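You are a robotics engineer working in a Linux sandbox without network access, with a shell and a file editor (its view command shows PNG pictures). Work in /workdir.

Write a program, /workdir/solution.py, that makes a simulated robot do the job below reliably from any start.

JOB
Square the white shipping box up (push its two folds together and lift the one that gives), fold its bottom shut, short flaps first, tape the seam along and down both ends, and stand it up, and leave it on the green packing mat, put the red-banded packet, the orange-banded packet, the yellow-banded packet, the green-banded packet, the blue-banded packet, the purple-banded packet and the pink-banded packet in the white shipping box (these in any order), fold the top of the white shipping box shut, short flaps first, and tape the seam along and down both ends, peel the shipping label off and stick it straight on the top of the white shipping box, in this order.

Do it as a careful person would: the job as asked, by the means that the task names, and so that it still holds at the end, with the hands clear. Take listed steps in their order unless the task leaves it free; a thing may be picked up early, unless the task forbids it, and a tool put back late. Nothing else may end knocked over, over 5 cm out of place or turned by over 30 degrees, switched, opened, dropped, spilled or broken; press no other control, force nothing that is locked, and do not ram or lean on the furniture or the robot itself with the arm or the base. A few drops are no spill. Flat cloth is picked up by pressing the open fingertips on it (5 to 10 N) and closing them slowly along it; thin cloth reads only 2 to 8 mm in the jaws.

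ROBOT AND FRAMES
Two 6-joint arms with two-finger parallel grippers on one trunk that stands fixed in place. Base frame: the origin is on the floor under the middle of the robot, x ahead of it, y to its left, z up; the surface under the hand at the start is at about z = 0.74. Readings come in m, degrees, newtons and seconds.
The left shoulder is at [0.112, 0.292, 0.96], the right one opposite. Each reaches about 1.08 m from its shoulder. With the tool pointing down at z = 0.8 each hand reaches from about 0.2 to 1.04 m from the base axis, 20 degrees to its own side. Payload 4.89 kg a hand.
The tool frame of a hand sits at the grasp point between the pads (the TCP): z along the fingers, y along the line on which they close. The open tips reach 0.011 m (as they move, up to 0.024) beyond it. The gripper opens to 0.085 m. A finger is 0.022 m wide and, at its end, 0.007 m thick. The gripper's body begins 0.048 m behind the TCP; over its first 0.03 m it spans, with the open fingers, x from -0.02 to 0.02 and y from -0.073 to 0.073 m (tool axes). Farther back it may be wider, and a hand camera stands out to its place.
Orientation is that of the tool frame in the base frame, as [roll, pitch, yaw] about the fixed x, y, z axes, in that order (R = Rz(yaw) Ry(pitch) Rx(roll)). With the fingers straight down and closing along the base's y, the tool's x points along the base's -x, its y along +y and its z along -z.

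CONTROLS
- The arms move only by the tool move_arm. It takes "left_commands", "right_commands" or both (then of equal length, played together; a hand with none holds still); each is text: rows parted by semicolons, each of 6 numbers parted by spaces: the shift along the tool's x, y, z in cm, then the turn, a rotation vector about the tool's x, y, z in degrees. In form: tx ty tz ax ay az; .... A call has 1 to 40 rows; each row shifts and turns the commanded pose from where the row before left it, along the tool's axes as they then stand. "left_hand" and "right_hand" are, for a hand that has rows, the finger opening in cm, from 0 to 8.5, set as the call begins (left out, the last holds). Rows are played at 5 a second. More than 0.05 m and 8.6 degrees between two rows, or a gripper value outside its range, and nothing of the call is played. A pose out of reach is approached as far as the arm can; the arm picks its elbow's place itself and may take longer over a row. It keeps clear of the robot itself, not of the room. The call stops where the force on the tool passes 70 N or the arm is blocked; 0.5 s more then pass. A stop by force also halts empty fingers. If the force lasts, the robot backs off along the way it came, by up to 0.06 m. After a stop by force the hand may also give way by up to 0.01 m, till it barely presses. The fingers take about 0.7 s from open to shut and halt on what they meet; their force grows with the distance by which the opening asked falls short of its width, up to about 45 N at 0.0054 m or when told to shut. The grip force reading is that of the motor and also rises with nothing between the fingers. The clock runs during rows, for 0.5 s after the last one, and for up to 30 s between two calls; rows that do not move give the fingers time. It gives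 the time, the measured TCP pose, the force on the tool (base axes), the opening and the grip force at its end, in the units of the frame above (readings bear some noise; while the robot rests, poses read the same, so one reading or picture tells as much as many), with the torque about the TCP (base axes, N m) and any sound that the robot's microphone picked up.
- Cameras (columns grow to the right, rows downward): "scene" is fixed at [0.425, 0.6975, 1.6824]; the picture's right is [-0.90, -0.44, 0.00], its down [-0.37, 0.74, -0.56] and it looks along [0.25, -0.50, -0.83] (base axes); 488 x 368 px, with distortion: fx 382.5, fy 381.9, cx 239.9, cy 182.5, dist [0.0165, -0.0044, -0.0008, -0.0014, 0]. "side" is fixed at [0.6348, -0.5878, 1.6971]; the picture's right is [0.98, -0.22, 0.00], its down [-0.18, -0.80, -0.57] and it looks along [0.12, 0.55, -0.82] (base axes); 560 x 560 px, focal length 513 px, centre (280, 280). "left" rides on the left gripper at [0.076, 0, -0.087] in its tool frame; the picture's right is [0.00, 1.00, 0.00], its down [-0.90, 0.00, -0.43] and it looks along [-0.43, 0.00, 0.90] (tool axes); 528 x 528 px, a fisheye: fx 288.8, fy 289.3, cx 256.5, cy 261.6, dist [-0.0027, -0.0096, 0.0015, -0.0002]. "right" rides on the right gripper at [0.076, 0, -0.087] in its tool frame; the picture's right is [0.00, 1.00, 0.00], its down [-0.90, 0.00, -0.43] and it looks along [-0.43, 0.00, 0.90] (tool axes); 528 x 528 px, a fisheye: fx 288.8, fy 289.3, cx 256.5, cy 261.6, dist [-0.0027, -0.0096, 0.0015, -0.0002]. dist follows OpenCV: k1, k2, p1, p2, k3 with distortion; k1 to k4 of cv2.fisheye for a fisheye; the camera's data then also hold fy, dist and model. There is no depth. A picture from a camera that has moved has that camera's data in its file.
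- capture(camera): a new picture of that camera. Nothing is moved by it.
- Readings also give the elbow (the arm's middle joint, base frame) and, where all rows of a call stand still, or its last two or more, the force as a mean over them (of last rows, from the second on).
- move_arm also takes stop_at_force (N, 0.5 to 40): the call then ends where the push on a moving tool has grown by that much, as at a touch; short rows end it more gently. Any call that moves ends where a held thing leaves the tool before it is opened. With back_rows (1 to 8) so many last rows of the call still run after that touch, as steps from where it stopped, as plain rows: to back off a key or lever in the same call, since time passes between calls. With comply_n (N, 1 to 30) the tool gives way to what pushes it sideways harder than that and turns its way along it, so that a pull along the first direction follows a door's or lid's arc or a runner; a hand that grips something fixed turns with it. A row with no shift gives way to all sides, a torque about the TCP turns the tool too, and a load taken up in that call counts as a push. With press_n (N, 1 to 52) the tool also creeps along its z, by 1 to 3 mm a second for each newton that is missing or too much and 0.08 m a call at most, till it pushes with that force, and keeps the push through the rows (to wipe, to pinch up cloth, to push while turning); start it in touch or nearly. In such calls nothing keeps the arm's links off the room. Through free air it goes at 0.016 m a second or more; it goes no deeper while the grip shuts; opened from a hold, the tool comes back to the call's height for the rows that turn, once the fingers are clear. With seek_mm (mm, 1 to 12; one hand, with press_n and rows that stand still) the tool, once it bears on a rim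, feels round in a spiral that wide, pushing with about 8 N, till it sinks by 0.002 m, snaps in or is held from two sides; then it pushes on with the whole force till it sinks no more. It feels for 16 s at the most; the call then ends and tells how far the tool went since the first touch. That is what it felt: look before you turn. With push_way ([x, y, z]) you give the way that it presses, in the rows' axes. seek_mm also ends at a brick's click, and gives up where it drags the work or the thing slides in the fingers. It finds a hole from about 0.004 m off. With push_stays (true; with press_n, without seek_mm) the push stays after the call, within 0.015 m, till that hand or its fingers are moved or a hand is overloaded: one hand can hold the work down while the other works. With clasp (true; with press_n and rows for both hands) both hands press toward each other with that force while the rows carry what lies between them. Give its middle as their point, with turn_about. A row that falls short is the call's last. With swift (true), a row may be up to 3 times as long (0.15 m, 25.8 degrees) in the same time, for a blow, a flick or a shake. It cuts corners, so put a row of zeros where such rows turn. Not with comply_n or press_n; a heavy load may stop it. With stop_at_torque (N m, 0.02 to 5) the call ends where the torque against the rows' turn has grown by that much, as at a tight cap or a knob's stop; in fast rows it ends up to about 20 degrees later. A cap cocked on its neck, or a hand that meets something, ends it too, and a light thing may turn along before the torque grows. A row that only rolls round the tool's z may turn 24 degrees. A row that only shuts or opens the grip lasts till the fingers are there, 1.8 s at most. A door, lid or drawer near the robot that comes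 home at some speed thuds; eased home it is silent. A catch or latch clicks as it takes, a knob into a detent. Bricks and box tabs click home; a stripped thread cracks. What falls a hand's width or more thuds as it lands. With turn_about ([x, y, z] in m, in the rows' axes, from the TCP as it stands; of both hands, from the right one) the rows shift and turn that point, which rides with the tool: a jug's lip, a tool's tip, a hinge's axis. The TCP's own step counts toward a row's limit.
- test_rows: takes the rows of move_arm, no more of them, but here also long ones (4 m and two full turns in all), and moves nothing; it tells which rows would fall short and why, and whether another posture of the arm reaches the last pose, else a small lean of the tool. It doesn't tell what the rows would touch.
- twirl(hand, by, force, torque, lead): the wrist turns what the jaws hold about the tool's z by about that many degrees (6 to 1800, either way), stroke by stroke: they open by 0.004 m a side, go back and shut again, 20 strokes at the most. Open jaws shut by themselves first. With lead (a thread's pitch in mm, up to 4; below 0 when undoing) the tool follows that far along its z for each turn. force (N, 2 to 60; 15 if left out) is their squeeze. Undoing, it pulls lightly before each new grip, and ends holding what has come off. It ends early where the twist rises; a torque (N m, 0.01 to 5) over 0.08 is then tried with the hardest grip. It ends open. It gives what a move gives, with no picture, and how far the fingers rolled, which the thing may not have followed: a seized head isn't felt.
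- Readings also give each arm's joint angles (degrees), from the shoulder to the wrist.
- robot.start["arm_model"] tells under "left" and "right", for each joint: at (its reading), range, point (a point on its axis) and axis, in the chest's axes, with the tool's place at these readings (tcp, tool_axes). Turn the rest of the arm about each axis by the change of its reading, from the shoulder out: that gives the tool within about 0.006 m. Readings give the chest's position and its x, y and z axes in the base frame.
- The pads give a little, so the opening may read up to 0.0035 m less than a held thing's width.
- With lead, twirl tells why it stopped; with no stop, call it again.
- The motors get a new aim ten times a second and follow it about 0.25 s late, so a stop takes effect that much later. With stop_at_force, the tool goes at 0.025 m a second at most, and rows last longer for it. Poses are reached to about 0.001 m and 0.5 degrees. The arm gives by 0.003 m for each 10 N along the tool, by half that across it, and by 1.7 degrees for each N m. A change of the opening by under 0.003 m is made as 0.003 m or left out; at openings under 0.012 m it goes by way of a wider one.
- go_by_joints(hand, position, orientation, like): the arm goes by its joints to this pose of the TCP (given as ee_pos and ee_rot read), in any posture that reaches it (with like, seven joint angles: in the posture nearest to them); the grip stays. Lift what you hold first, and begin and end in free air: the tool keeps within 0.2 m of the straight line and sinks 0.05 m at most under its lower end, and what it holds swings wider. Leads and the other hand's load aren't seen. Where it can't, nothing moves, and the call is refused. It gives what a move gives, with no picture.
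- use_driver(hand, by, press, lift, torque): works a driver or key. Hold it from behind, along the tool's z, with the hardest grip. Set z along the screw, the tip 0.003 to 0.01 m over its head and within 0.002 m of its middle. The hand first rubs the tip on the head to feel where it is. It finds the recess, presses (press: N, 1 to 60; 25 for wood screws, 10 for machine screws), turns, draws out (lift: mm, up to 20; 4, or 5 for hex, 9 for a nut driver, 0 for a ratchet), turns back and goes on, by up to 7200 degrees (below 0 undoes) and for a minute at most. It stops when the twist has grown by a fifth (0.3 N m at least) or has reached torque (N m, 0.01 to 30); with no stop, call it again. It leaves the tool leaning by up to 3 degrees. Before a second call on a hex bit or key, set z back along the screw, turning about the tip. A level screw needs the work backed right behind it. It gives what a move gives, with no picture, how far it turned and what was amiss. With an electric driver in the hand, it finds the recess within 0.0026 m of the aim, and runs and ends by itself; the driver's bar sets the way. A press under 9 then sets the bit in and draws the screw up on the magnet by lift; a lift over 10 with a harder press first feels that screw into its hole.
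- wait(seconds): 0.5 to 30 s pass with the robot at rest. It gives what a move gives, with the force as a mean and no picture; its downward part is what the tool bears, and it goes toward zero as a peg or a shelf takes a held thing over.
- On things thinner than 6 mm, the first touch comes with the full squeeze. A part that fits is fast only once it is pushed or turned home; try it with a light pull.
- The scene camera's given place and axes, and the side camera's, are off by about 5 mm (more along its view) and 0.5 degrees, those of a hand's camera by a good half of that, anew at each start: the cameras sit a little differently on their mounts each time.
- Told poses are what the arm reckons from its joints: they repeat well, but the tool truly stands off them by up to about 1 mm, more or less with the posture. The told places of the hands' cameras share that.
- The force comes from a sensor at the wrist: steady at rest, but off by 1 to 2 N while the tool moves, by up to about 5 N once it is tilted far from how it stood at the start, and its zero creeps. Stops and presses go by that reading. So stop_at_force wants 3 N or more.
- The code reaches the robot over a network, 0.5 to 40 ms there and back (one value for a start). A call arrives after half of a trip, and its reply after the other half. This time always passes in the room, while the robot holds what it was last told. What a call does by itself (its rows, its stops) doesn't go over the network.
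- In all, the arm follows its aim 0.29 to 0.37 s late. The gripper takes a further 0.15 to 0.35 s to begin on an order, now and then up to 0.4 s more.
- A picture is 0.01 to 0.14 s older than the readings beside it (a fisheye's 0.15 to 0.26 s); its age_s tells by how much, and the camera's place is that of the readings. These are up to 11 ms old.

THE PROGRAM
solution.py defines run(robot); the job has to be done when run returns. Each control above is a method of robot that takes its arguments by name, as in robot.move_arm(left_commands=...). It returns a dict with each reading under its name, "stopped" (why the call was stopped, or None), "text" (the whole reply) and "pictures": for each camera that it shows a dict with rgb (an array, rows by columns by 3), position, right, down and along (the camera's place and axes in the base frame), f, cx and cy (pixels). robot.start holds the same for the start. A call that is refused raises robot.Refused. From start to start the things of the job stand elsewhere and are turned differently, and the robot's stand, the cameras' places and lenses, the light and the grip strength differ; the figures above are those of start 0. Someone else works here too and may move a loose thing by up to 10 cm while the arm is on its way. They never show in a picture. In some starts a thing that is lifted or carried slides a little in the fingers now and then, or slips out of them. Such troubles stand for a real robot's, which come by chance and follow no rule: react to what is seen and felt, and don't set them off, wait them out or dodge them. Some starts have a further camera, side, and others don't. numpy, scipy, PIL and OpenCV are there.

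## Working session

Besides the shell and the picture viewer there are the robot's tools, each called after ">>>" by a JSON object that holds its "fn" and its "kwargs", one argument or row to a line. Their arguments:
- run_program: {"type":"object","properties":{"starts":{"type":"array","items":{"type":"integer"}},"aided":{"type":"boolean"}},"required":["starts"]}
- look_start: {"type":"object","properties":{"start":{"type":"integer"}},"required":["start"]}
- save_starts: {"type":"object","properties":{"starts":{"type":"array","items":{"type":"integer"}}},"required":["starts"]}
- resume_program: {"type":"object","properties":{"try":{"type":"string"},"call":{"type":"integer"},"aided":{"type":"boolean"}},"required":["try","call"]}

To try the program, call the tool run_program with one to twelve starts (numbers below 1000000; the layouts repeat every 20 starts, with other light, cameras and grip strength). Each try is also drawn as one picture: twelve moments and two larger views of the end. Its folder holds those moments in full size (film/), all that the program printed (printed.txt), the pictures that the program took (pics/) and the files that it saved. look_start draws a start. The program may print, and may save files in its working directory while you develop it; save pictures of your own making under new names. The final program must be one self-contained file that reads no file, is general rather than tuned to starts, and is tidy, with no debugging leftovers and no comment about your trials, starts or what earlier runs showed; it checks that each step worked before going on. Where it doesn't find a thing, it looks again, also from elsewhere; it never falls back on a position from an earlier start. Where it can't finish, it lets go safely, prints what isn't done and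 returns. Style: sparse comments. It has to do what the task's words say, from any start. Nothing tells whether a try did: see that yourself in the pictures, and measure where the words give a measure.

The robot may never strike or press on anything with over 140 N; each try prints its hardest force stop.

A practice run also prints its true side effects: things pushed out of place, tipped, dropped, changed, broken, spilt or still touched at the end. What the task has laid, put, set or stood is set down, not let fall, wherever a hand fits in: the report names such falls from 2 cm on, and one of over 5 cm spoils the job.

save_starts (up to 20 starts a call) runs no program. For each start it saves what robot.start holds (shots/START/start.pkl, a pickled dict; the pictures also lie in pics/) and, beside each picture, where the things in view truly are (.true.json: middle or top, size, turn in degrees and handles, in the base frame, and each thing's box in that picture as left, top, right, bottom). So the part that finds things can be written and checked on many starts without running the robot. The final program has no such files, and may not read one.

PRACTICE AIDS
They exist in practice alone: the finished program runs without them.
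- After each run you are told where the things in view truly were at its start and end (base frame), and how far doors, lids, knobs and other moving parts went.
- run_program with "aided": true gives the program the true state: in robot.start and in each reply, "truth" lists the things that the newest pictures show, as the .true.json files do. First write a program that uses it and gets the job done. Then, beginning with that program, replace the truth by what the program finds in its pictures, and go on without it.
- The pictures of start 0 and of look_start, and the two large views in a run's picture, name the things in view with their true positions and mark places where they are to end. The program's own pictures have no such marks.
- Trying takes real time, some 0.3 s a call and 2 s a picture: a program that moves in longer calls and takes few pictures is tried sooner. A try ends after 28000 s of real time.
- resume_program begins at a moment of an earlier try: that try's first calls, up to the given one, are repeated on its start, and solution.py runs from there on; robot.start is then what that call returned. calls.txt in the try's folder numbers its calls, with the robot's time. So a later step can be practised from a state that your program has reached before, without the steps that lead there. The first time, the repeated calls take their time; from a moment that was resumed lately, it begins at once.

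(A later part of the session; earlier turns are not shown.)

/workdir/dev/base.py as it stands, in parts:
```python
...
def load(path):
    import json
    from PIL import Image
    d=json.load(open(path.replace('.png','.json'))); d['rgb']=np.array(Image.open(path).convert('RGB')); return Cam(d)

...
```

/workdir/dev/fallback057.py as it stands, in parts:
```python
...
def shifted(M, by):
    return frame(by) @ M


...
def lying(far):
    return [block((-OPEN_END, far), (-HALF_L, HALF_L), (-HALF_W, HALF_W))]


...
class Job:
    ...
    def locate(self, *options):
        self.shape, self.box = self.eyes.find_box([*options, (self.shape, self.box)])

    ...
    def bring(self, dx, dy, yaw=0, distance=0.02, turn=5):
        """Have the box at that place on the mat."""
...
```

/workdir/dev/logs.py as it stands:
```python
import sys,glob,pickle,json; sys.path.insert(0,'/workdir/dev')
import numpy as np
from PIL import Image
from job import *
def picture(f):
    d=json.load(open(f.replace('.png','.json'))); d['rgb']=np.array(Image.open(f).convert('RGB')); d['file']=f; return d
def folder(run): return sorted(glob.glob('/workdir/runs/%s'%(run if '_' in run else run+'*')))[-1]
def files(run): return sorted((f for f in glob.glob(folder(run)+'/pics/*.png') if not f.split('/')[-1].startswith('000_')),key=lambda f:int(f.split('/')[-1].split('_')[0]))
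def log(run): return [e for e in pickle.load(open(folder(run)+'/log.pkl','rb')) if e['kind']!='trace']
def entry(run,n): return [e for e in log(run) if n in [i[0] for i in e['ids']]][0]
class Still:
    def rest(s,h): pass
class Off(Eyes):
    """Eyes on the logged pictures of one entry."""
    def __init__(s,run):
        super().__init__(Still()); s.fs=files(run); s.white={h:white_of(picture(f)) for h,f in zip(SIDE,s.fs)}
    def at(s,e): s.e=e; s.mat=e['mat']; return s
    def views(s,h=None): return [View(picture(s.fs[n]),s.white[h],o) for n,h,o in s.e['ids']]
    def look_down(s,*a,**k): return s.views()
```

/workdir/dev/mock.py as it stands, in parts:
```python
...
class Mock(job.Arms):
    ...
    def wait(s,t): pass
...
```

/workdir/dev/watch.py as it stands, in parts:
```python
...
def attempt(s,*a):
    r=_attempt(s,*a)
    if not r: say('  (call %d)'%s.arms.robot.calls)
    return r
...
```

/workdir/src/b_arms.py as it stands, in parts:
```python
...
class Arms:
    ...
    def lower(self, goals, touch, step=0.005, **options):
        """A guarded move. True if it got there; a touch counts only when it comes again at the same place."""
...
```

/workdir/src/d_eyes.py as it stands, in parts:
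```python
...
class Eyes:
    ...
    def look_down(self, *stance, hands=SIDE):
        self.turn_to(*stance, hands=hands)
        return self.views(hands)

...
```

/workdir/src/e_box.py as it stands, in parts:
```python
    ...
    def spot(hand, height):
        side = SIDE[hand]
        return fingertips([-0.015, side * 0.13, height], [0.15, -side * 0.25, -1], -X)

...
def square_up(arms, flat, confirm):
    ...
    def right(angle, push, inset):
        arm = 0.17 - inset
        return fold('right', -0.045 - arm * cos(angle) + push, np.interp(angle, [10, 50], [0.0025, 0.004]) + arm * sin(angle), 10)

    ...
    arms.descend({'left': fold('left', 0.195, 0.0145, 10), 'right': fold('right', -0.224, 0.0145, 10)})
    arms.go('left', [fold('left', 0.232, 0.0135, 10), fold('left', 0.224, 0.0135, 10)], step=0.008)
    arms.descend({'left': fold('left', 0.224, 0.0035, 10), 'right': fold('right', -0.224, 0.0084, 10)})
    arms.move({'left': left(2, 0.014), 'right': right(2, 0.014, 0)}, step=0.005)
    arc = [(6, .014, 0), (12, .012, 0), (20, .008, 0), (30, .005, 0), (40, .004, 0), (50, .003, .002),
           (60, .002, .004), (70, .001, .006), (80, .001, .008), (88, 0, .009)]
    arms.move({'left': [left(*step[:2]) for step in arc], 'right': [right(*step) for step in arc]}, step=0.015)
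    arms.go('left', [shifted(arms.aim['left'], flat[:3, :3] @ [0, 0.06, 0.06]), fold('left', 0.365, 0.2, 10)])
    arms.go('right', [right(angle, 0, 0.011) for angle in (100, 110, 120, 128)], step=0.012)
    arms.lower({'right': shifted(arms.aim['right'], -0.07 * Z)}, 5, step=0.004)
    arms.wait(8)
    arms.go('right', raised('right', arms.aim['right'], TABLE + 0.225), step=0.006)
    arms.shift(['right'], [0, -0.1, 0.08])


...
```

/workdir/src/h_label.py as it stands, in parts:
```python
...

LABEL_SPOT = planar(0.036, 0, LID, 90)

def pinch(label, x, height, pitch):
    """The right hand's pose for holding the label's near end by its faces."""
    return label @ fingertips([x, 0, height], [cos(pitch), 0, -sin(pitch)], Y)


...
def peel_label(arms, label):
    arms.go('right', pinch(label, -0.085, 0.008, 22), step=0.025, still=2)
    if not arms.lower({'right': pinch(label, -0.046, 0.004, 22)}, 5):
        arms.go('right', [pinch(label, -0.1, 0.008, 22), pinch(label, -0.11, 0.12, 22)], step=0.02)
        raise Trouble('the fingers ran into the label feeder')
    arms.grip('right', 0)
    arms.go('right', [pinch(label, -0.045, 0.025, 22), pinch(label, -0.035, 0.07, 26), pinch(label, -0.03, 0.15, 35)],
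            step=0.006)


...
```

```bash
cd /workdir && python3 - <<'E'
import re
p='src/e_box.py'; s=open(p).read()
s=s.replace("[right(angle, 0, 0.011) for angle","[right(angle, 0, 0.01) for angle")
s=s.replace("arms.lower({'right': shifted(arms.aim['right'], -0.07 * Z)}, 5, step=0.004)","arms.lower({'right': shifted(arms.aim['right'], -0.09 * Z)}, 5, step=0.004)")
open(p,'w').write(s)
p='src/h_label.py'; s=open(p).read()
s=s.replace("arms.go('right', pinch(label, -0.085, 0.008, 22), step=0.025, still=2)","arms.go('right', pinch(label, -0.076, 0.007, 22), step=0.025, still=2, slack=0.015)")
s=s.replace("arms.go('right', [pinch(label, -0.1, 0.008, 22), pinch(label, -0.11, 0.12, 22)], step=0.02)","arms.go('right', [pinch(label, -0.076, 0.008, 22), pinch(label, -0.11, 0.12, 22)], step=0.02)")
open(p,'w').write(s)
E
python3 - <<'E'
import pickle,numpy as np,glob,sys
sys.path.insert(0,'/workdir/dev')
from logs import *
for f in sorted(glob.glob('/workdir/runs/05[2-9]_*/log.pkl')+glob.glob('/workdir/runs/061_*/log.pkl')):
    L=[e for e in pickle.load(open(f,'rb')) if e['kind']!='trace']
    last={}; out=[]
    for e in L:
        for n,t in e['truth'].items():
            if ('packet' in n or n in('blue tape gun','label feeder','green packing mat')) and ('centre' in t or 'top' in t):
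                c=np.array(t.get('centre',t.get('top')))
                if n in last and np.linalg.norm((c-last[n])[:2])>0.015 and abs(c[2]-last[n][2])<0.002 and (c[2]<0.753 or 'packet' not in n and c[2]<0.78):
                    out.append('%s %s@%s'%(n.split('-')[0],((c-last[n])[:2]*1000).round().astype(int),e['kind']))
                last[n]=c
    print(f.split('/')[-2],out)
E
```

```text
052_start101 []
052_start102 []
052_start103 []
052_start104 ['green [-143   33]@find_packets']
052_start106 ['pink [-130  -34]@find_packets']
052_start107 ['orange [-130   16]@find_packets', 'green [-114   54]@find_packets']
053_start101 []
053_start103 []
053_start104 []
054_start101 []
054_start103 []
055_start101 []
055_start103 []
055_start109 []
055_start110 []
056_start111 []
056_start112 []
056_start113 []
056_start114 []
056_start115 ['orange [-131    0]@find_packets', 'pink [-134   26]@find_packets']
056_start116 ['red [-1 48]@find_box', 'orange [-3 59]@find_box', 'blue tape gun [-94 -53]@find_gun', 'blue tape gun [96 38]@find_gun', 'green [-149  -45]@find_packets', 'pink [-131   18]@find_packets']
056_start117 []
056_start118 []
056_start119 []
058_start107 ['red [-1 16]@find_box']
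058_start114 []
058_start117 []
058_start119 []
061_start101 []
061_start107 ['red [-1 18]@find_box', 'orange [-132   15]@find_packets', 'green [-114   54]@find_packets']
061_start108 []
061_start111 []
061_start114 ['green [-160   25]@find_packets', 'pink [-138  -11]@find_packets']
061_start117 []
061_start118 ['orange [-8 17]@find_box']
061_start119 ['yellow [-106   10]@find_packets', 'pink [-130    1]@find_packets']
```

View /workdir/runs/061_start119/film.png

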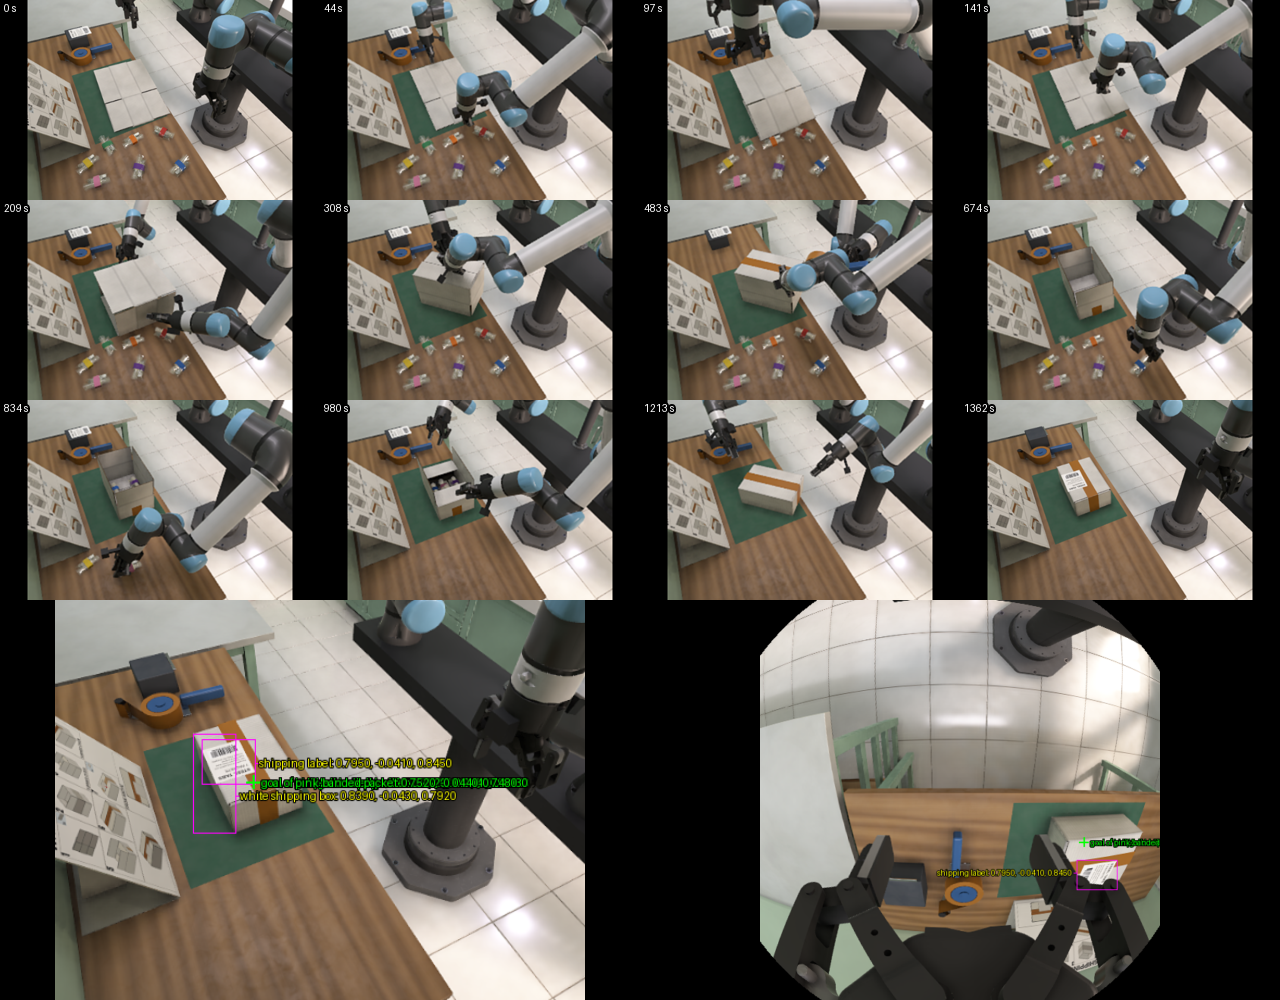

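```bash
cd /workdir && python3 - <<'E'
import json,glob
d=json.load(open(sorted(glob.glob('/workdir/shots/0/pics/*scene.true.json'))[0]))
for t in d if isinstance(d,list) else d.values(): print(json.dumps(t)[:330])
E
ls start0/pics
```

```text
0.0
[{"name": "white shipping box", "centre": [0.74, 0.135, 0.742], "size": [0.26, 0.101, 0.004], "yaw": -90.0, "tilt": 0, "foot_top_z": [0.74, 0.743], "box": [193, 176, 251, 223]}, {"name": "green packing mat", "top": [0.748, 0.05, 0.74], "size": [0.47, 0.345], "yaw": 90.0}, {"name": "red-banded packet", "centre": [0.609, 0.363, 0.
000_left.json
000_left.png
000_right.json
000_right.png
000_scene.json
000_scene.png
000_side.json
000_side.png
```

```bash
cd /workdir && sed -i 's/LABEL_SPOT = planar(0.036, 0, LID, 90)/LABEL_SPOT = planar(0.033, 0, LID, 90)/' src/h_label.py && cat > solution.py <<'E'
import sys; sys.path.insert(0,'/workdir/dev')
import watch
from watch import *
def run(robot):
    watch.run(robot)
    j=S['job']
    if len(S['all'])==8 and int(abs(robot.start['left_ee_pos'][0])*1e4)%4==0:
        print('TIP TEST')
        j.locate(); j.bring(-0.07,0)
        goal=j.spot(lying(LID),-0.07,0)
        j.attempt(carry,j.arms,j.box,goal,lambda:0,j.shape); j.arms.wait(5)
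        j.eyes.look_down(goal[:3,3]+[0.05,0,0.05],0.3,0.2,-0.1)
        for c in('left','right','scene'):
            print([(t['name'],t.get('centre'),t.get('yaw'),t.get('tilt'),t.get('foot_top_z')) for t in robot.capture(camera=c).get('truth',[]) if t['name'] in('shipping label','white shipping box')])
E
```

```text
(no output)
```

>>> {"fn": "run_program", "kwargs": {
  "starts": [200,202,203,204,205,206,209,210,212,213,215,218],
  "aided": true
}}

```text
start 200: the program ran to its end; ended at 1236 s after 517 calls; force stops 0; side effects: none; picture: runs/067_start200/film.png
truly, at the start (base frame, m): white shipping box middle [0.74, 0.135, 0.742], turned -90.0 degrees; green packing mat top [0.748, 0.05, 0.74], turned 90.0 degrees; red-banded packet middle [0.609, 0.363, 0.75], turned -157.0 degrees; white shipping box inside top [0.695, 0.135, 0.828], turned -90.0 degrees; orange-banded packet middle [0.72, 0.345, 0.75], turned -92.0 degrees; yellow-banded packet middle [0.846, 0.328, 0.75], turned 8.0 degrees; green-banded packet middle [0.919, 0.456, 0.75], turned 60.0 degrees; blue-banded packet middle [0.605, 0.477, 0.75], turned -121.0 degrees; purple-banded packet middle [0.745, 0.571, 0.75], turned -177.0 degrees; pink-banded packet middle [0.802, 0.459, 0.75], turned -40.0 degrees; shipping label middle [0.798, -0.415, 0.815], turned -90.0 degrees; white shipping box back bottom flap middle [0.646, -0.035, 0.752], turned to 0.0 degrees (shut 90.0, open 0.0); white shipping box right bottom flap middle [0.65, -0.08, 0.745], turned to -0.0 degrees (shut 90.0, open 0.0); white shipping box front bottom flap middle [0.646, 0.135, 0.742], turned to 0.0 degrees (shut 90.0, open 0.0); white shipping box back wall middle [0.74, -0.035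, 0.752], turned to 178.0 degrees (shut 90.0, open 0.0); white shipping box left bottom flap middle [0.65, 0.18, 0.749], turned to 0.0 degrees (shut 90.0, open 0.0)
truly, at the end (base frame, m): green packing mat top [0.748, 0.05, 0.74], turned 90.0 degrees; white shipping box inside top [0.634, 0.053, 0.828], turned -91.0 degrees; green-banded packet middle [0.691, 0.064, 0.753], turned 108.0 degrees; blue-banded packet middle [0.643, 0.102, 0.765], turned -91.0 degrees; shipping label middle [0.732, 0.052, 0.798], turned -59.0 degrees; white shipping box back wall middle [0.678, 0.052, 0.915], turned to 90.4 degrees (shut 90.0, open 0.0); white shipping box back top flap middle [0.729, 0.051, 0.872], turned to 90.1 degrees (shut 90.0, open 0.0); white shipping box left top flap middle [0.726, 0.14, 0.828], turned to 89.9 degrees (shut 90.0, open 0.0); white shipping box right top flap middle [0.724, -0.037, 0.829], turned to 89.9 degrees (shut 90.0, open 0.0); white shipping box right wall middle [0.677, -0.08, 0.829], turned to 89.6 degrees (shut 90.0, open 0.0); white shipping box left wall middle [0.679, 0.184, 0.829], turned to 89.6 degrees (shut 90.0, open 0.0); white shipping box back bottom flap middle [0.627, 0.052, 0.872], turned to 90.0 degrees (shut 90.0, open 0.0); white shipping box right bottom flap middle [0.63, -0.036, 0.829], turned to 89.7 degrees (shut 90.0, open 0.0); white shipping box left bottom flap middle [0.632, 0.141, 0.828], turned to 89.7 degrees (shut 90.0, open 0.0); white shipping box front top flap middle [0.729, 0.052, 0.785], turned to 90.1 degrees (shut 90.0, open 0.0); white shipping box front bottom flap middle [0.627, 0.053, 0.785], turned to 90.0 degrees (shut 90.0, open 0.0)
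truly, parts that move: white shipping box back bottom flap turns from 90 (shut) to 0 (open) degrees: 0 at the start, 0 to 90.3 on the way, 90 at the end; white shipping box right bottom flap turns from 90 (shut) to 0 (open) degrees: -0 at the start, -0 to 143.6 on the way, 89.7 at the end; white shipping box front bottom flap turns from 90 (shut) to 0 (open) degrees: 0 at the start, 0 to 90.3 on the way, 90 at the end; white shipping box back wall turns from 90 (shut) to 0 (open) degrees: 178 at the start, 45.2 to 178 on the way, 90.4 at the end; white shipping box left bottom flap turns from 90 (shut) to 0 (open) degrees: 0 at the start, 0 to 148.6 on the way, 89.7 at the end; white shipping box left wall turns from 90 (shut) to 0 (open) degrees: 2 at the start, 2 to 118.7 on the way, 89.6 at the end; white shipping box right wall turns from 90 (shut) to 0 (open) degrees: 2 at the start, 2 to 134.8 on the way, 89.6 at the end; white shipping box left top flap turns from 90 (shut) to 0 (open) degrees: 0 at the start, 0 to 142 on the way, 89.9 at the end
249 OFF hold [ 0.6  0.2 -6.8] pic [34]
683 short by 0.0038
1065 label share 0.989
1164 label on True (array([31.,  0., 53.]), np.float64(0.0), 0, [0.845, 0.847])
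square@0[bw=178; bw=87 lw=93 rw=93] fold@61[rbf=87; bbf=50 fbf=50 rbf=87] tape@96[sag-0] stand@187[] put@211[] fold@312[ltf=86 rtf=88; btf=50 ftf=50 ltf=88 rtf=88] tape@347[sag-0] stick@432[]
grip 40 t 1171 calls 488 box[5 2 1] gun[2 2 0] hold[3 1 7] packet[4 3 4] label[0 1 1]
TIP TEST
[('white shipping box', [0.678, 0.053, 0.742], -91.0, 0, [0.74, 0.743]), ('shipping label', [0.732, 0.052, 0.798], -59.0, 90, [0.751, 0.844])]
[('white shipping box', [0.678, 0.053, 0.742], -91.0, 0, [0.74, 0.743]), ('shipping label', [0.732, 0.052, 0.798], -59.0, 90, [0.751, 0.844])]
[('shipping label', [0.732, 0.052, 0.798], -59.0, 90, [0.751, 0.844])]

start 202: the program ran to its end; ended at 1243 s after 509 calls; force stops 0; side effects: none; picture: runs/067_start202/film.png
truly, at the start (base frame, m): white shipping box middle [0.697, 0.025, 0.742], turned -94.0 degrees; green packing mat top [0.748, -0.05, 0.74], turned 90.0 degrees; red-banded packet middle [0.628, 0.249, 0.75], turned -51.0 degrees; white shipping box inside top [0.652, 0.028, 0.828], turned -94.0 degrees; orange-banded packet middle [0.737, 0.248, 0.75], turned -90.0 degrees; yellow-banded packet middle [0.806, 0.252, 0.75], turned -92.0 degrees; green-banded packet middle [0.939, 0.307, 0.75], turned -179.0 degrees; blue-banded packet middle [0.67, 0.423, 0.75], turned 40.0 degrees; purple-banded packet middle [0.764, 0.402, 0.75], turned -91.0 degrees; pink-banded packet middle [0.936, 0.447, 0.75], turned 68.0 degrees; shipping label middle [0.813, -0.52, 0.815], turned -120.0 degrees; white shipping box back bottom flap middle [0.592, -0.139, 0.752], turned to 0.0 degrees (shut 90.0, open 0.0); white shipping box back wall middle [0.686, -0.145, 0.752], turned to 178.0 degrees (shut 90.0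, open 0.0); white shipping box right bottom flap middle [0.593, -0.184, 0.745], turned to -0.0 degrees (shut 90.0, open 0.0); white shipping box right wall middle [0.683, -0.19, 0.745], turned to 2.0 degrees (shut 90.0, open 0.0); white shipping box back top flap middle [0.78, -0.15, 0.752], turned to 0.0 degrees (shut 90.0, open 0.0)
truly, at the end (base frame, m): green packing mat top [0.748, -0.05, 0.74], turned 90.0 degrees; red-banded packet middle [0.67, -0.002, 0.758], turned 74.0 degrees; white shipping box inside top [0.633, -0.046, 0.828], turned -89.0 degrees; orange-banded packet middle [0.642, 0.032, 0.785], turned 90.0 degrees; yellow-banded packet middle [0.653, 0.007, 0.767], turned 85.0 degrees; green-banded packet middle [0.695, -0.055, 0.754], turned -106.0 degrees; blue-banded packet middle [0.643, -0.098, 0.765], turned -89.0 degrees; pink-banded packet middle [0.668, -0.112, 0.778], turned -76.0 degrees; shipping label middle [0.731, -0.043, 0.794], turned 46.0 degrees; white shipping box back wall middle [0.678, -0.048, 0.915], turned to 91.1 degrees (shut 90.0, open 0.0); white shipping box back top flap middle [0.729, -0.048, 0.872], turned to 90.0 degrees (shut 90.0, open 0.0); white shipping box right top flap middle [0.726, -0.135, 0.829], turned to 89.8 degrees (shut 90.0, open 0.0); white shipping box left top flap middle [0.724, 0.042, 0.828], turned to 89.8 degrees (shut 90.0, open 0.0); white shipping box left wall middle [0.677, 0.085, 0.829], turned to 88.9 degrees (shut 90.0, open 0.0); white shipping box right wall middle [0.679, -0.179, 0.829], turned to 88.9 degrees (shut 90.0, open 0.0); white shipping box back bottom flap middle [0.627, -0.049, 0.872], turned to 90.0 degrees (shut 90.0, open 0.0)
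truly, parts that move: white shipping box back bottom flap turns from 90 (shut) to 0 (open) degrees: 0 at the start, 0 to 90.3 on the way, 90 at the end; white shipping box back wall turns from 90 (shut) to 0 (open) degrees: 178 at the start, 54.5 to 178 on the way, 91.1 at the end; white shipping box right bottom flap turns from 90 (shut) to 0 (open) degrees: -0 at the start, -0 to 146.8 on the way, 89.7 at the end; white shipping box right wall turns from 90 (shut) to 0 (open) degrees: 2 at the start, 2 to 135 on the way, 88.9 at the end; white shipping box back top flap turns from 90 (shut) to 0 (open) degrees: 0 at the start, 0 to 90.3 on the way, 90 at the end; white shipping box left wall turns from 90 (shut) to 0 (open) degrees: 2 at the start, 2 to 92.9 on the way, 88.9 at the end; white shipping box right top flap turns from 90 (shut) to 0 (open) degrees: -0 at the start, -0 to 140.5 on the way, 89.8 at the end; white shipping box left top flap turns from 90 (shut) to 0 (open) degrees: 0 at the start, 0 to 145 on the way, 89.8 at the end
340 ['right_joint angles: [57.4, 25.8, 0.0, 92.6, 160.7, 128.9, -20.4]', 'right hand out of reach, approached as far as the arm can: row 3 (row 3: the arm would meet the other arm; short by 0.02 m and 1.0 degrees)']
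Setback: a pose is out of reach
342   (call 154)
627 short by 0.0031
1063 label share 0.8863
1169 label on True (array([35.,  3., 52.]), np.float64(0.0), 0, [0.845, 0.845])
square@0[bw=178; bw=87 lw=93 rw=93] fold@39[lbf=88 lw=88; bbf=50 fbf=51 lw=88] tape@74[sag0; sag21; noreach; noreach; lw=88] stand@182[lw=88 rw=88; rw=88] put@206[lw=88] fold@305[ltf=88 lw=88 rtf=85; bw=92 ltf=88 rtf=85; btf=50 ftf=51 ltf=88 rtf=88] tape@340[sag0] stick@422[]
grip 33 t 1177 calls 480 box[3 6 1] gun[4 5 1] hold[4 1 2] packet[1 5 5] label[0 3 1]
TIP TEST
[('shipping label', [0.731, -0.043, 0.794], 46.0, 90, [0.748, 0.84])]
[('shipping label', [0.731, -0.043, 0.794], 46.0, 90, [0.748, 0.84])]
[('shipping label', [0.731, -0.043, 0.794], 46.0, 90, [0.748, 0.84])]

start 203: the program ran to its end; ended at 1259 s after 520 calls; force stops 0; side effects: none; picture: runs/067_start203/film.png
truly, at the start (base frame, m): white shipping box middle [0.693, 0.085, 0.742], turned -88.0 degrees; green packing mat top [0.698, 0.0, 0.74], turned 90.0 degrees; red-banded packet middle [0.615, 0.313, 0.75], turned 3.0 degrees; white shipping box inside top [0.648, 0.083, 0.828], turned -88.0 degrees; orange-banded packet middle [0.768, 0.288, 0.75], turned -59.0 degrees; yellow-banded packet middle [0.709, 0.507, 0.75], turned 179.0 degrees; green-banded packet middle [0.94, 0.316, 0.75], turned 66.0 degrees; blue-banded packet middle [0.587, 0.409, 0.75], turned 74.0 degrees; purple-banded packet middle [0.726, 0.41, 0.75], turned -83.0 degrees; pink-banded packet middle [0.907, 0.486, 0.75], turned -132.0 degrees; shipping label middle [0.855, -0.45, 0.815], turned -89.0 degrees; white shipping box back bottom flap middle [0.606, -0.089, 0.752], turned to 0.0 degrees (shut 90.0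, open 0.0); white shipping box back wall middle [0.699, -0.085, 0.752], turned to 178.0 degrees (shut 90.0, open 0.0); white shipping box left bottom flap middle [0.601, 0.126, 0.749], turned to 0.0 degrees (shut 90.0, open 0.0); white shipping box back top flap middle [0.793, -0.082, 0.752], turned to 0.0 degrees (shut 90.0, open 0.0); white shipping box front bottom flap middle [0.599, 0.081, 0.742], turned to 0.0 degrees (shut 90.0, open 0.0)
truly, at the end (base frame, m): green packing mat top [0.698, 0.0, 0.74], turned 90.0 degrees; red-banded packet middle [0.593, -0.052, 0.765], turned -89.0 degrees; white shipping box inside top [0.582, 0.0, 0.828], turned -89.0 degrees; orange-banded packet middle [0.591, 0.047, 0.777], turned 91.0 degrees; yellow-banded packet middle [0.591, 0.071, 0.818], turned -89.0 degrees; green-banded packet middle [0.642, -0.006, 0.754], turned 78.0 degrees; blue-banded packet middle [0.609, 0.049, 0.752], turned 79.0 degrees; purple-banded packet middle [0.62, -0.082, 0.782], turned 99.0 degrees; pink-banded packet middle [0.627, -0.072, 0.766], turned 100.0 degrees; shipping label middle [0.68, -0.003, 0.798], turned 86.0 degrees; white shipping box back wall middle [0.627, -0.001, 0.915], turned to 90.9 degrees (shut 90.0, open 0.0); white shipping box back top flap middle [0.677, 0.0, 0.872], turned to 90.0 degrees (shut 90.0, open 0.0); white shipping box right top flap middle [0.675, -0.088, 0.829], turned to 89.9 degrees (shut 90.0, open 0.0); white shipping box left top flap middle [0.672, 0.09, 0.828], turned to 89.9 degrees (shut 90.0, open 0.0); white shipping box left wall middle [0.625, 0.132, 0.829], turned to 89.1 degrees (shut 90.0, open 0.0); white shipping box right wall middle [0.629, -0.132, 0.829], turned to 89.1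 degrees (shut 90.0, open 0.0)
truly, parts that move: white shipping box back bottom flap turns from 90 (shut) to 0 (open) degrees: 0 at the start, 0 to 90.3 on the way, 90.2 at the end; white shipping box back wall turns from 90 (shut) to 0 (open) degrees: 178 at the start, 45 to 178 on the way, 90.9 at the end; white shipping box left bottom flap turns from 90 (shut) to 0 (open) degrees: 0 at the start, 0 to 145.3 on the way, 89.7 at the end; white shipping box back top flap turns from 90 (shut) to 0 (open) degrees: 0 at the start, -0.8 to 90.3 on the way, 90 at the end; white shipping box front bottom flap turns from 90 (shut) to 0 (open) degrees: 0 at the start, 0 to 90.3 on the way, 90 at the end; white shipping box left wall turns from 90 (shut) to 0 (open) degrees: 2 at the start, 2 to 93 on the way, 89.1 at the end; white shipping box left top flap turns from 90 (shut) to 0 (open) degrees: 0 at the start, 0 to 140.9 on the way, 89.9 at the end; white shipping box front top flap turns from 90 (shut) to 0 (open) degrees: 0 at the start, 0 to 90.3 on the way, 90.2 at the end
86 box_is_at False true off [ 4. -3.  0.] pic [12, 13]
Setback: the box has moved
89   (call 42)
98 OTHER SHAPE bw=87 lw=93 rw=93 pic [16, 17]
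247 OFF hold [ 1.8 -0.3 -6. ] pic [34]
1085 label share 0.947
1186 label on True (array([31., -4., 52.]), np.float64(1.0), 0, [0.845, 0.845])
square@0[bw=178; bw=87 lw=93 rw=93] fold@58[lbf=88; bbf=50 fbf=51 lbf=88] tape@93[sag0] stand@180[] put@204[] fold@305[ltf=86 rtf=86; ltf=85 rtf=86; btf=51 ftf=50 ltf=88 rtf=88] tape@340[sag-1; noreach] stick@435[]
grip 41 t 1193 calls 491 box[4 3 2] gun[2 3 0] hold[3 0 6] packet[3 5 5] label[3 1 1]
TIP TEST
[('shipping label', [0.68, -0.003, 0.798], 86.0, 90, [0.75, 0.846])]
[('shipping label', [0.68, -0.003, 0.798], 86.0, 90, [0.75, 0.846])]
[('shipping label', [0.68, -0.003, 0.798], 86.0, 90, [0.75, 0.846])]

start 204: the program ran to its end; ended at 1306 s after 530 calls; force stops 0; side effects: none; picture: runs/067_start204/film.png
truly, at the start (base frame, m): white shipping box middle [0.79, 0.085, 0.742], turned -90.0 degrees; green packing mat top [0.798, 0.0, 0.74], turned 90.0 degrees; red-banded packet middle [0.911, 0.305, 0.75], turned -98.0 degrees; white shipping box inside top [0.745, 0.085, 0.828], turned -90.0 degrees; orange-banded packet middle [0.77, 0.295, 0.75], turned -92.0 degrees; yellow-banded packet middle [0.848, 0.295, 0.75], turned -89.0 degrees; green-banded packet middle [1.006, 0.329, 0.75], turned 78.0 degrees; blue-banded packet middle [0.724, 0.39, 0.75], turned 8.0 degrees; purple-banded packet middle [0.809, 0.423, 0.75], turned -91.0 degrees; pink-banded packet middle [0.727, 0.483, 0.75], turned -86.0 degrees; shipping label middle [0.848, -0.465, 0.815], turned -90.0 degrees; white shipping box back bottom flap middle [0.696, -0.085, 0.752], turned to 0.0 degrees (shut 90.0, open 0.0); white shipping box right bottom flap middle [0.7, -0.13, 0.745], turned to -0.0 degrees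 (shut 90.0, open 0.0); white shipping box front bottom flap middle [0.696, 0.085, 0.742], turned to 0.0 degrees (shut 90.0, open 0.0); white shipping box back wall middle [0.79, -0.085, 0.752], turned to 178.0 degrees (shut 90.0, open 0.0); white shipping box right wall middle [0.79, -0.13, 0.745], turned to 2.0 degrees (shut 90.0, open 0.0)
truly, at the end (base frame, m): green packing mat top [0.798, 0.0, 0.74], turned 90.0 degrees; red-banded packet middle [0.696, -0.059, 0.776], turned 90.0 degrees; white shipping box inside top [0.686, 0.0, 0.828], turned -90.0 degrees; orange-banded packet middle [0.723, 0.084, 0.785], turned 84.0 degrees; yellow-banded packet middle [0.696, 0.061, 0.776], turned 89.0 degrees; green-banded packet middle [0.746, -0.002, 0.76], turned 90.0 degrees; blue-banded packet middle [0.714, 0.051, 0.752], turned 79.0 degrees; purple-banded packet middle [0.722, -0.086, 0.785], turned 96.0 degrees; pink-banded packet middle [0.714, -0.053, 0.752], turned 102.0 degrees; shipping label middle [0.784, -0.002, 0.801], turned 39.0 degrees; white shipping box back wall middle [0.731, -0.004, 0.915], turned to 91.3 degrees (shut 90.0, open 0.0); white shipping box back top flap middle [0.781, -0.004, 0.872], turned to 90.1 degrees (shut 90.0, open 0.0); white shipping box left wall middle [0.731, 0.13, 0.829], turned to 88.7 degrees (shut 90.0, open 0.0); white shipping box right wall middle [0.73, -0.134, 0.829], turned to 88.7 degrees (shut 90.0, open 0.0); white shipping box right top flap middle [0.777, -0.091, 0.829], turned to 89.9 degrees (shut 90.0, open 0.0); white shipping box left top flap middle [0.778, 0.086, 0.828], turned to 89.9 degrees (shut 90.0, open 0.0)
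truly, parts that move: white shipping box back bottom flap turns from 90 (shut) to 0 (open) degrees: 0 at the start, -0.1 to 90.3 on the way, 90.1 at the end; white shipping box right bottom flap turns from 90 (shut) to 0 (open) degrees: -0 at the start, -0 to 145 on the way, 89.7 at the end; white shipping box front bottom flap turns from 90 (shut) to 0 (open) degrees: 0 at the start, 0 to 90.3 on the way, 90 at the end; white shipping box back wall turns from 90 (shut) to 0 (open) degrees: 178 at the start, 54.5 to 178 on the way, 91.3 at the end; white shipping box right wall turns from 90 (shut) to 0 (open) degrees: 2 at the start, 2 to 135 on the way, 88.7 at the end; white shipping box left bottom flap turns from 90 (shut) to 0 (open) degrees: 0 at the start, 0 to 146.7 on the way, 89.7 at the end; white shipping box left wall turns from 90 (shut) to 0 (open) degrees: 2 at the start, 2 to 93 on the way, 88.7 at the end; white shipping box left top flap turns from 90 (shut) to 0 (open) degrees: 0 at the start, 0 to 144.7 on the way, 89.9 at the end
1129 label share 0.8969
1231 label on True (array([27., -2., 52.]), np.float64(0.0), 0, [0.845, 0.846])
square@0[bw=178; bw=87 lw=93 rw=93] fold@51[lbf=96 rbf=97 rw=88; rbf=88; bbf=51 fbf=51 lw=88] tape@86[sag-1; lw=88] stand@177[lw=88 rw=88; lw=88] put@201[rw=88] fold@306[ltf=88 lw=88 rtf=86; bw=92 ltf=88 rtf=86; btf=50 ftf=50 ltf=88 rtf=88] tape@341[sag0] stick@445[]
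grip 42 t 1238 calls 501 box[4 7 2] gun[4 4 0] hold[3 1 2] packet[2 3 5] label[2 4 0]
TIP TEST
[('shipping label', [0.784, -0.002, 0.801], 39.0, 90, [0.755, 0.847])]
[('shipping label', [0.784, -0.002, 0.801], 39.0, 90, [0.755, 0.847])]
[('shipping label', [0.784, -0.002, 0.801], 39.0, 90, [0.755, 0.847])]

start 205: the program ran to its end; ended at 1214 s after 493 calls; force stops 0; side effects: none; picture: runs/067_start205/film.png
truly, at the start (base frame, m): white shipping box middle [0.72, 0.095, 0.742], turned -81.0 degrees; green packing mat top [0.698, 0.0, 0.74], turned 90.0 degrees; red-banded packet middle [0.58, 0.299, 0.75], turned 134.0 degrees; white shipping box inside top [0.676, 0.088, 0.828], turned -81.0 degrees; orange-banded packet middle [0.697, 0.305, 0.75], turned -90.0 degrees; yellow-banded packet middle [0.605, 0.543, 0.75], turned -155.0 degrees; green-banded packet middle [0.916, 0.247, 0.75], turned 106.0 degrees; blue-banded packet middle [0.65, 0.434, 0.75], turned 77.0 degrees; purple-banded packet middle [0.809, 0.352, 0.75], turned 86.0 degrees; pink-banded packet middle [0.855, 0.528, 0.75], turned 142.0 degrees; shipping label middle [0.698, -0.454, 0.815], turned -97.0 degrees; white shipping box back bottom flap middle [0.653, -0.087, 0.752], turned to 0.0 degrees (shut 90.0, open 0.0); white shipping box front bottom flap middle [0.627, 0.081, 0.742], turned to 0.0 degrees (shut 90.0, open 0.0); white shipping box right bottom flap middle [0.663, -0.131, 0.745], turned to -0.0 degrees (shut 90.0, open 0.0); white shipping box left bottom flap middle [0.624, 0.126, 0.749], turned to 0.0 degrees (shut 90.0, open 0.0); white shipping box back wall middle [0.745, -0.073, 0.752], turned to 178.0 degrees (shut 90.0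, open 0.0)
truly, at the end (base frame, m): white shipping box middle [0.744, -0.001, 0.792], turned -91.0 degrees; green packing mat top [0.698, 0.0, 0.74], turned 90.0 degrees; red-banded packet middle [0.707, 0.05, 0.757], turned -90.0 degrees; white shipping box inside top [0.657, 0.0, 0.748], turned -91.0 degrees; orange-banded packet middle [0.6, -0.054, 0.757], turned 88.0 degrees; yellow-banded packet middle [0.711, -0.054, 0.757], turned 88.0 degrees; green-banded packet middle [0.67, -0.001, 0.771], turned -90.0 degrees; blue-banded packet middle [0.599, 0.053, 0.757], turned 89.0 degrees; purple-banded packet middle [0.653, 0.051, 0.757], turned 89.0 degrees; pink-banded packet middle [0.652, -0.053, 0.757], turned 89.0 degrees; shipping label middle [0.683, 0.0, 0.846], turned -1.0 degrees; label feeder middle [0.721, -0.457, 0.777], turned -97.0 degrees; blue tape gun middle [0.716, -0.301, 0.769], turned 4.0 degrees
truly, parts that move: white shipping box back bottom flap turns from 90 (shut) to 0 (open) degrees: 0 at the start, 0 to 90.3 on the way, 90.1 at the end; white shipping box front bottom flap turns from 90 (shut) to 0 (open) degrees: 0 at the start, 0 to 90.3 on the way, 90 at the end; white shipping box right bottom flap turns from 90 (shut) to 0 (open) degrees: -0 at the start, -0 to 147.1 on the way, 89.7 at the end; white shipping box left bottom flap turns from 90 (shut) to 0 (open) degrees: 0 at the start, 0 to 145.1 on the way, 89.7 at the end; white shipping box back wall turns from 90 (shut) to 0 (open) degrees: 178 at the start, 53.6 to 178 on the way, 91.1 at the end; white shipping box left wall turns from 90 (shut) to 0 (open) degrees: 2 at the start, 2 to 92.9 on the way, 88.9 at the end; white shipping box right wall turns from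 90 (shut) to 0 (open) degrees: 2 at the start, 2 to 135 on the way, 88.9 at the end; white shipping box left top flap turns from 90 (shut) to 0 (open) degrees: 0 at the start, -0.1 to 143.9 on the way, 89.9 at the end
1105 label share 0.8919
1206 label on True (array([26.,  0., 53.]), np.float64(0.0), 0, [0.845, 0.847])
square@0[bw=178; bw=87 lw=93 rw=93; lw=92] fold@48[lbf=88; bbf=51 fbf=51 lbf=88] tape@84[sag-0] stand@181[] put@206[] fold@308[ltf=88 rtf=86; ltf=87 rtf=86; btf=50 ftf=51 ltf=88 rtf=88] tape@343[sag0; noreach] stick@439[]
grip 26 t 1214 calls 493 box[5 5 1] gun[3 2 1] hold[3 1 3] packet[2 6 5] label[1 4 1]

start 206: the program ran to its end; ended at 1239 s after 497 calls; force stops 0; side effects: none; picture: runs/067_start206/film.png
truly, at the start (base frame, m): white shipping box middle [0.784, -0.014, 0.742], turned -73.0 degrees; green packing mat top [0.798, -0.05, 0.74], turned 90.0 degrees; red-banded packet middle [0.654, 0.363, 0.75], turned 94.0 degrees; white shipping box inside top [0.742, -0.027, 0.828], turned -73.0 degrees; orange-banded packet middle [0.691, 0.241, 0.75], turned 177.0 degrees; yellow-banded packet middle [0.849, 0.279, 0.75], turned -82.0 degrees; green-banded packet middle [0.937, 0.265, 0.75], turned 126.0 degrees; blue-banded packet middle [0.723, 0.417, 0.75], turned -90.0 degrees; purple-banded packet middle [0.831, 0.464, 0.75], turned -1.0 degrees; pink-banded packet middle [0.967, 0.389, 0.75], turned 95.0 degrees; shipping label middle [0.864, -0.536, 0.815], turned -119.0 degrees; white shipping box front bottom flap middle [0.695, -0.041, 0.742], turned to 0.0 degrees (shut 90.0, open 0.0); white shipping box left bottom flap middle [0.685, 0.003, 0.749], turned to 0.0 degrees (shut 90.0, open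 0.0); white shipping box back bottom flap middle [0.743, -0.204, 0.752], turned to 0.0 degrees (shut 90.0, open 0.0); white shipping box left wall middle [0.772, 0.029, 0.749], turned to 2.0 degrees (shut 90.0, open 0.0); white shipping box right bottom flap middle [0.76, -0.246, 0.745], turned to -0.0 degrees (shut 90.0, open 0.0)
truly, at the end (base frame, m): white shipping box middle [0.844, -0.05, 0.792], turned -90.0 degrees; green packing mat top [0.798, -0.05, 0.74], turned 90.0 degrees; white shipping box inside top [0.757, -0.05, 0.748], turned -90.0 degrees; orange-banded packet middle [0.813, -0.107, 0.757], turned 90.0 degrees; yellow-banded packet middle [0.752, -0.003, 0.757], turned 91.0 degrees; green-banded packet middle [0.751, -0.108, 0.757], turned 91.0 degrees; purple-banded packet middle [0.693, -0.105, 0.757], turned -90.0 degrees; pink-banded packet middle [0.771, -0.054, 0.771], turned -90.0 degrees; shipping label middle [0.794, -0.055, 0.846], turned 0.0 degrees
truly, parts that move: white shipping box front bottom flap turns from 90 (shut) to 0 (open) degrees: 0 at the start, 0 to 90.3 on the way, 90 at the end; white shipping box left bottom flap turns from 90 (shut) to 0 (open) degrees: 0 at the start, 0 to 142.4 on the way, 89.7 at the end; white shipping box back bottom flap turns from 90 (shut) to 0 (open) degrees: 0 at the start, 0 to 90.3 on the way, 90.1 at the end; white shipping box left wall turns from 90 (shut) to 0 (open) degrees: 2 at the start, 2 to 92.4 on the way, 89.2 at the end; white shipping box right bottom flap turns from 90 (shut) to 0 (open) degrees: -0 at the start, -0 to 149.1 on the way, 89.7 at the end; white shipping box back wall turns from 90 (shut) to 0 (open) degrees: 178 at the start, 45 to 178 on the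 way, 90.8 at the end; white shipping box left top flap turns from 90 (shut) to 0 (open) degrees: 0 at the start, 0 to 141.7 on the way, 89.9 at the end; white shipping box right wall turns from 90 (shut) to 0 (open) degrees: 2 at the start, 2 to 135 on the way, 89.2 at the end
232 OFF hold [ 2.3 -0.6 -5.7] pic [30]
1125 label share 0.954
1231 label on True (array([37., -5., 53.]), np.float64(0.0), 0, [0.845, 0.846])
square@0[bw=178; bw=88 lw=92 rw=92] fold@50[lbf=86; bbf=51 fbf=49 lbf=88] tape@85[sag0] stand@183[] put@207[] fold@312[ltf=86 rtf=87; btf=50 ftf=49 ltf=88 rtf=88] tape@347[sag-0] stick@440[]
grip 27 t 1239 calls 497 box[6 4 1] gun[6 5 1] hold[2 1 6] packet[3 5 4] label[4 0 0]

start 209: the program ran to its end; ended at 1205 s after 490 calls; force stops 0; side effects: none; picture: runs/067_start209/film.png
truly, at the start (base frame, m): white shipping box middle [0.69, 0.135, 0.742], turned -90.0 degrees; green packing mat top [0.698, 0.05, 0.74], turned 90.0 degrees; red-banded packet middle [0.575, 0.431, 0.75], turned -38.0 degrees; white shipping box inside top [0.645, 0.135, 0.828], turned -90.0 degrees; orange-banded packet middle [0.839, 0.448, 0.75], turned 159.0 degrees; yellow-banded packet middle [0.748, 0.345, 0.75], turned -89.0 degrees; green-banded packet middle [0.826, 0.345, 0.75], turned -93.0 degrees; blue-banded packet middle [0.58, 0.542, 0.75], turned 157.0 degrees; purple-banded packet middle [0.709, 0.473, 0.75], turned -91.0 degrees; pink-banded packet middle [0.839, 0.542, 0.75], turned 163.0 degrees; shipping label middle [0.748, -0.415, 0.815], turned -90.0 degrees; white shipping box back bottom flap middle [0.596, -0.035, 0.752], turned to 0.0 degrees (shut 90.0, open 0.0); white shipping box right bottom flap middle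 [0.6, -0.08, 0.745], turned to -0.0 degrees (shut 90.0, open 0.0); white shipping box back wall middle [0.69, -0.035, 0.752], turned to 178.0 degrees (shut 90.0, open 0.0); white shipping box right wall middle [0.69, -0.08, 0.745], turned to 2.0 degrees (shut 90.0, open 0.0); white shipping box front bottom flap middle [0.596, 0.135, 0.742], turned to 0.0 degrees (shut 90.0, open 0.0)
truly, at the end (base frame, m): white shipping box middle [0.74, 0.053, 0.792], turned -91.0 degrees; green packing mat top [0.698, 0.05, 0.74], turned 90.0 degrees; red-banded packet middle [0.707, 0.107, 0.757], turned 90.0 degrees; white shipping box inside top [0.654, 0.054, 0.748], turned -91.0 degrees; orange-banded packet middle [0.65, 0.054, 0.778], turned -90.0 degrees; yellow-banded packet middle [0.589, 0.005, 0.757], turned -91.0 degrees; green-banded packet middle [0.648, 0.106, 0.757], turned -90.0 degrees; blue-banded packet middle [0.706, 0.0, 0.757], turned 90.0 degrees; pink-banded packet middle [0.649, 0.0, 0.757], turned 90.0 degrees; shipping label middle [0.691, 0.049, 0.845], turned 1.0 degrees; white shipping box left top flap middle [0.655, 0.142, 0.839], turned to 89.9 degrees (shut 90.0, open 0.0); white shipping box left wall middle [0.655, 0.185, 0.792], turned to 89.7 degrees (shut 90.0, open 0.0); label feeder middle [0.771, -0.415, 0.777], turned -90.0 degrees; blue tape gun middle [0.707, -0.257, 0.769], turned 9.0 degrees
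truly, parts that move: white shipping box back bottom flap turns from 90 (shut) to 0 (open) degrees: 0 at the start, 0 to 90.3 on the way, 90.1 at the end; white shipping box right bottom flap turns from 90 (shut) to 0 (open) degrees: -0 at the start, -0 to 148.6 on the way, 89.7 at the end; white shipping box back wall turns from 90 (shut) to 0 (open) degrees: 178 at the start, 56.8 to 178 on the way, 90.3 at the end; white shipping box right wall turns from 90 (shut) to 0 (open) degrees: 2 at the start, 2 to 135 on the way, 89.7 at the end; white shipping box front bottom flap turns from 90 (shut) to 0 (open) degrees: 0 at the start, 0 to 90.3 on the way, 90 at the end; white shipping box left wall turns from 90 (shut) to 0 (open) degrees: 2 at the start, 2 to 123.2 on the way, 89.7 at the end; white shipping box left top flap turns from 90 (shut) to 0 (open) degrees: 0 at the start, 0 to 143.8 on the way, 89.9 at the end; white shipping box left bottom flap turns from 90 (shut) to 0 (open) degrees: 0 at the start, 0 to 141.7 on the way, 89.7 at the end
243 OFF gun [-3.7  6.7 -0.8] pic [33]
892 OFF gun [-2.9  6.4 -0.8] pic [87]
1092 OFF label [ 5.3  1.7 -0.2] pic [101]
1100 label share 0.9161
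1197 label on True (array([37., -4., 52.]), np.float64(2.0), 0, [0.845, 0.845])
square@0[bw=178; bw=87 lw=93 rw=93] fold@61[lbf=86; bbf=50 fbf=50 lbf=88] tape@96[sag0; sag4] stand@184[] put@208[] fold@310[ltf=87 rtf=86; ltf=87 rtf=85; btf=50 ftf=50 ltf=88 rtf=88] tape@345[sag-0; noreach] stick@437[]
grip 26 t 1205 calls 490 box[5 4 2] gun[5 7 1] hold[3 1 2] packet[3 3 3] label[5 2 0]

start 210: the program ran to its end; ended at 1239 s after 523 calls; force stops 0; side effects: none; picture: runs/067_start210/film.png
truly, at the start (base frame, m): white shipping box middle [0.619, 0.08, 0.742], turned -70.0 degrees; green packing mat top [0.698, 0.0, 0.74], turned 90.0 degrees; red-banded packet middle [0.638, 0.314, 0.75], turned 2.0 degrees; white shipping box inside top [0.577, 0.065, 0.828], turned -70.0 degrees; orange-banded packet middle [0.939, 0.328, 0.75], turned 51.0 degrees; yellow-banded packet middle [0.753, 0.286, 0.75], turned -86.0 degrees; green-banded packet middle [0.844, 0.259, 0.75], turned -79.0 degrees; blue-banded packet middle [0.589, 0.41, 0.75], turned -60.0 degrees; purple-banded packet middle [0.709, 0.407, 0.75], turned -71.0 degrees; pink-banded packet middle [0.833, 0.377, 0.75], turned -90.0 degrees; shipping label middle [0.728, -0.491, 0.815], turned -82.0 degrees; white shipping box back bottom flap middle [0.589, -0.111, 0.752], turned to 0.0 degrees (shut 90.0, open 0.0); white shipping box right bottom flap middle [0.608, -0.152, 0.745], turned to -0.0 degrees (shut 90.0, open 0.0); white shipping box back wall middle [0.677, -0.079, 0.752], turned to 178.0 degrees (shut 90.0, open 0.0); white shipping box right wall middle [0.693, -0.122, 0.745], turned to 2.0 degrees (shut 90.0, open 0.0); white shipping box front bottom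 flap middle [0.531, 0.048, 0.742], turned to 0.0 degrees (shut 90.0, open 0.0)
truly, at the end (base frame, m): white shipping box middle [0.628, 0.004, 0.742], turned -90.0 degrees; green packing mat top [0.698, 0.0, 0.74], turned 90.0 degrees; red-banded packet middle [0.593, -0.048, 0.765], turned -89.0 degrees; white shipping box inside top [0.583, 0.004, 0.828], turned -90.0 degrees; orange-banded packet middle [0.647, 0.002, 0.752], turned 99.0 degrees; yellow-banded packet middle [0.62, -0.048, 0.782], turned -88.0 degrees; green-banded packet middle [0.622, -0.048, 0.762], turned -88.0 degrees; blue-banded packet middle [0.608, 0.056, 0.759], turned 82.0 degrees; purple-banded packet middle [0.602, 0.068, 0.796], turned 90.0 degrees; pink-banded packet middle [0.611, 0.062, 0.782], turned -100.0 degrees; shipping label middle [0.681, 0.003, 0.793], turned -1.0 degrees; white shipping box back wall middle [0.628, 0.002, 0.915], turned to 90.9 degrees (shut 90.0, open 0.0); white shipping box back top flap middle [0.678, 0.002, 0.872], turned to 90.0 degrees (shut 90.0, open 0.0); white shipping box right top flap middle [0.675, -0.085, 0.829], turned to 89.9 degrees (shut 90.0, open 0.0); white shipping box left top flap middle [0.674, 0.092, 0.828], turned to 89.9 degrees (shut 90.0, open 0.0); white shipping box left wall middle [0.627, 0.135, 0.829], turned to 89.1 degrees (shut 90.0, open 0.0)
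truly, parts that move: white shipping box back bottom flap turns from 90 (shut) to 0 (open) degrees: 0 at the start, 0 to 90.3 on the way, 90.1 at the end; white shipping box right bottom flap turns from 90 (shut) to 0 (open) degrees: -0 at the start, -0 to 147.3 on the way, 89.7 at the end; white shipping box back wall turns from 90 (shut) to 0 (open) degrees: 178 at the start, 53.4 to 178 on the way, 90.9 at the end; white shipping box right wall turns from 90 (shut) to 0 (open) degrees: 2 at the start, 2 to 135 on the way, 89.1 at the end; white shipping box front bottom flap turns from 90 (shut) to 0 (open) degrees: 0 at the start, 0 to 90.3 on the way, 90 at the end; white shipping box left top flap turns from 90 (shut) to 0 (open) degrees: 0 at the start, 0 to 145 on the way, 89.9 at the end; white shipping box front top flap turns from 90 (shut) to 0 (open) degrees: 0 at the start, 0 to 90.3 on the way, 90.2 at the end; white shipping box back top flap turns from 90 (shut) to 0 (open) degrees: 0 at the start, -1.4 to 90.3 on the way, 90 at the end
1060 label share 0.9547
1165 label on True (array([36., -2., 52.]), np.float64(0.0), 0, [0.845, 0.846])
square@0[bw=178; bw=87 lw=93 rw=93] fold@52[lbf=88; bbf=50 fbf=50 lbf=88] tape@87[sag0] stand@185[] put@209[] fold@309[ltf=88 rtf=86; btf=50 ftf=50 ltf=88 rtf=88] tape@344[sag0; noreach] stick@436[]
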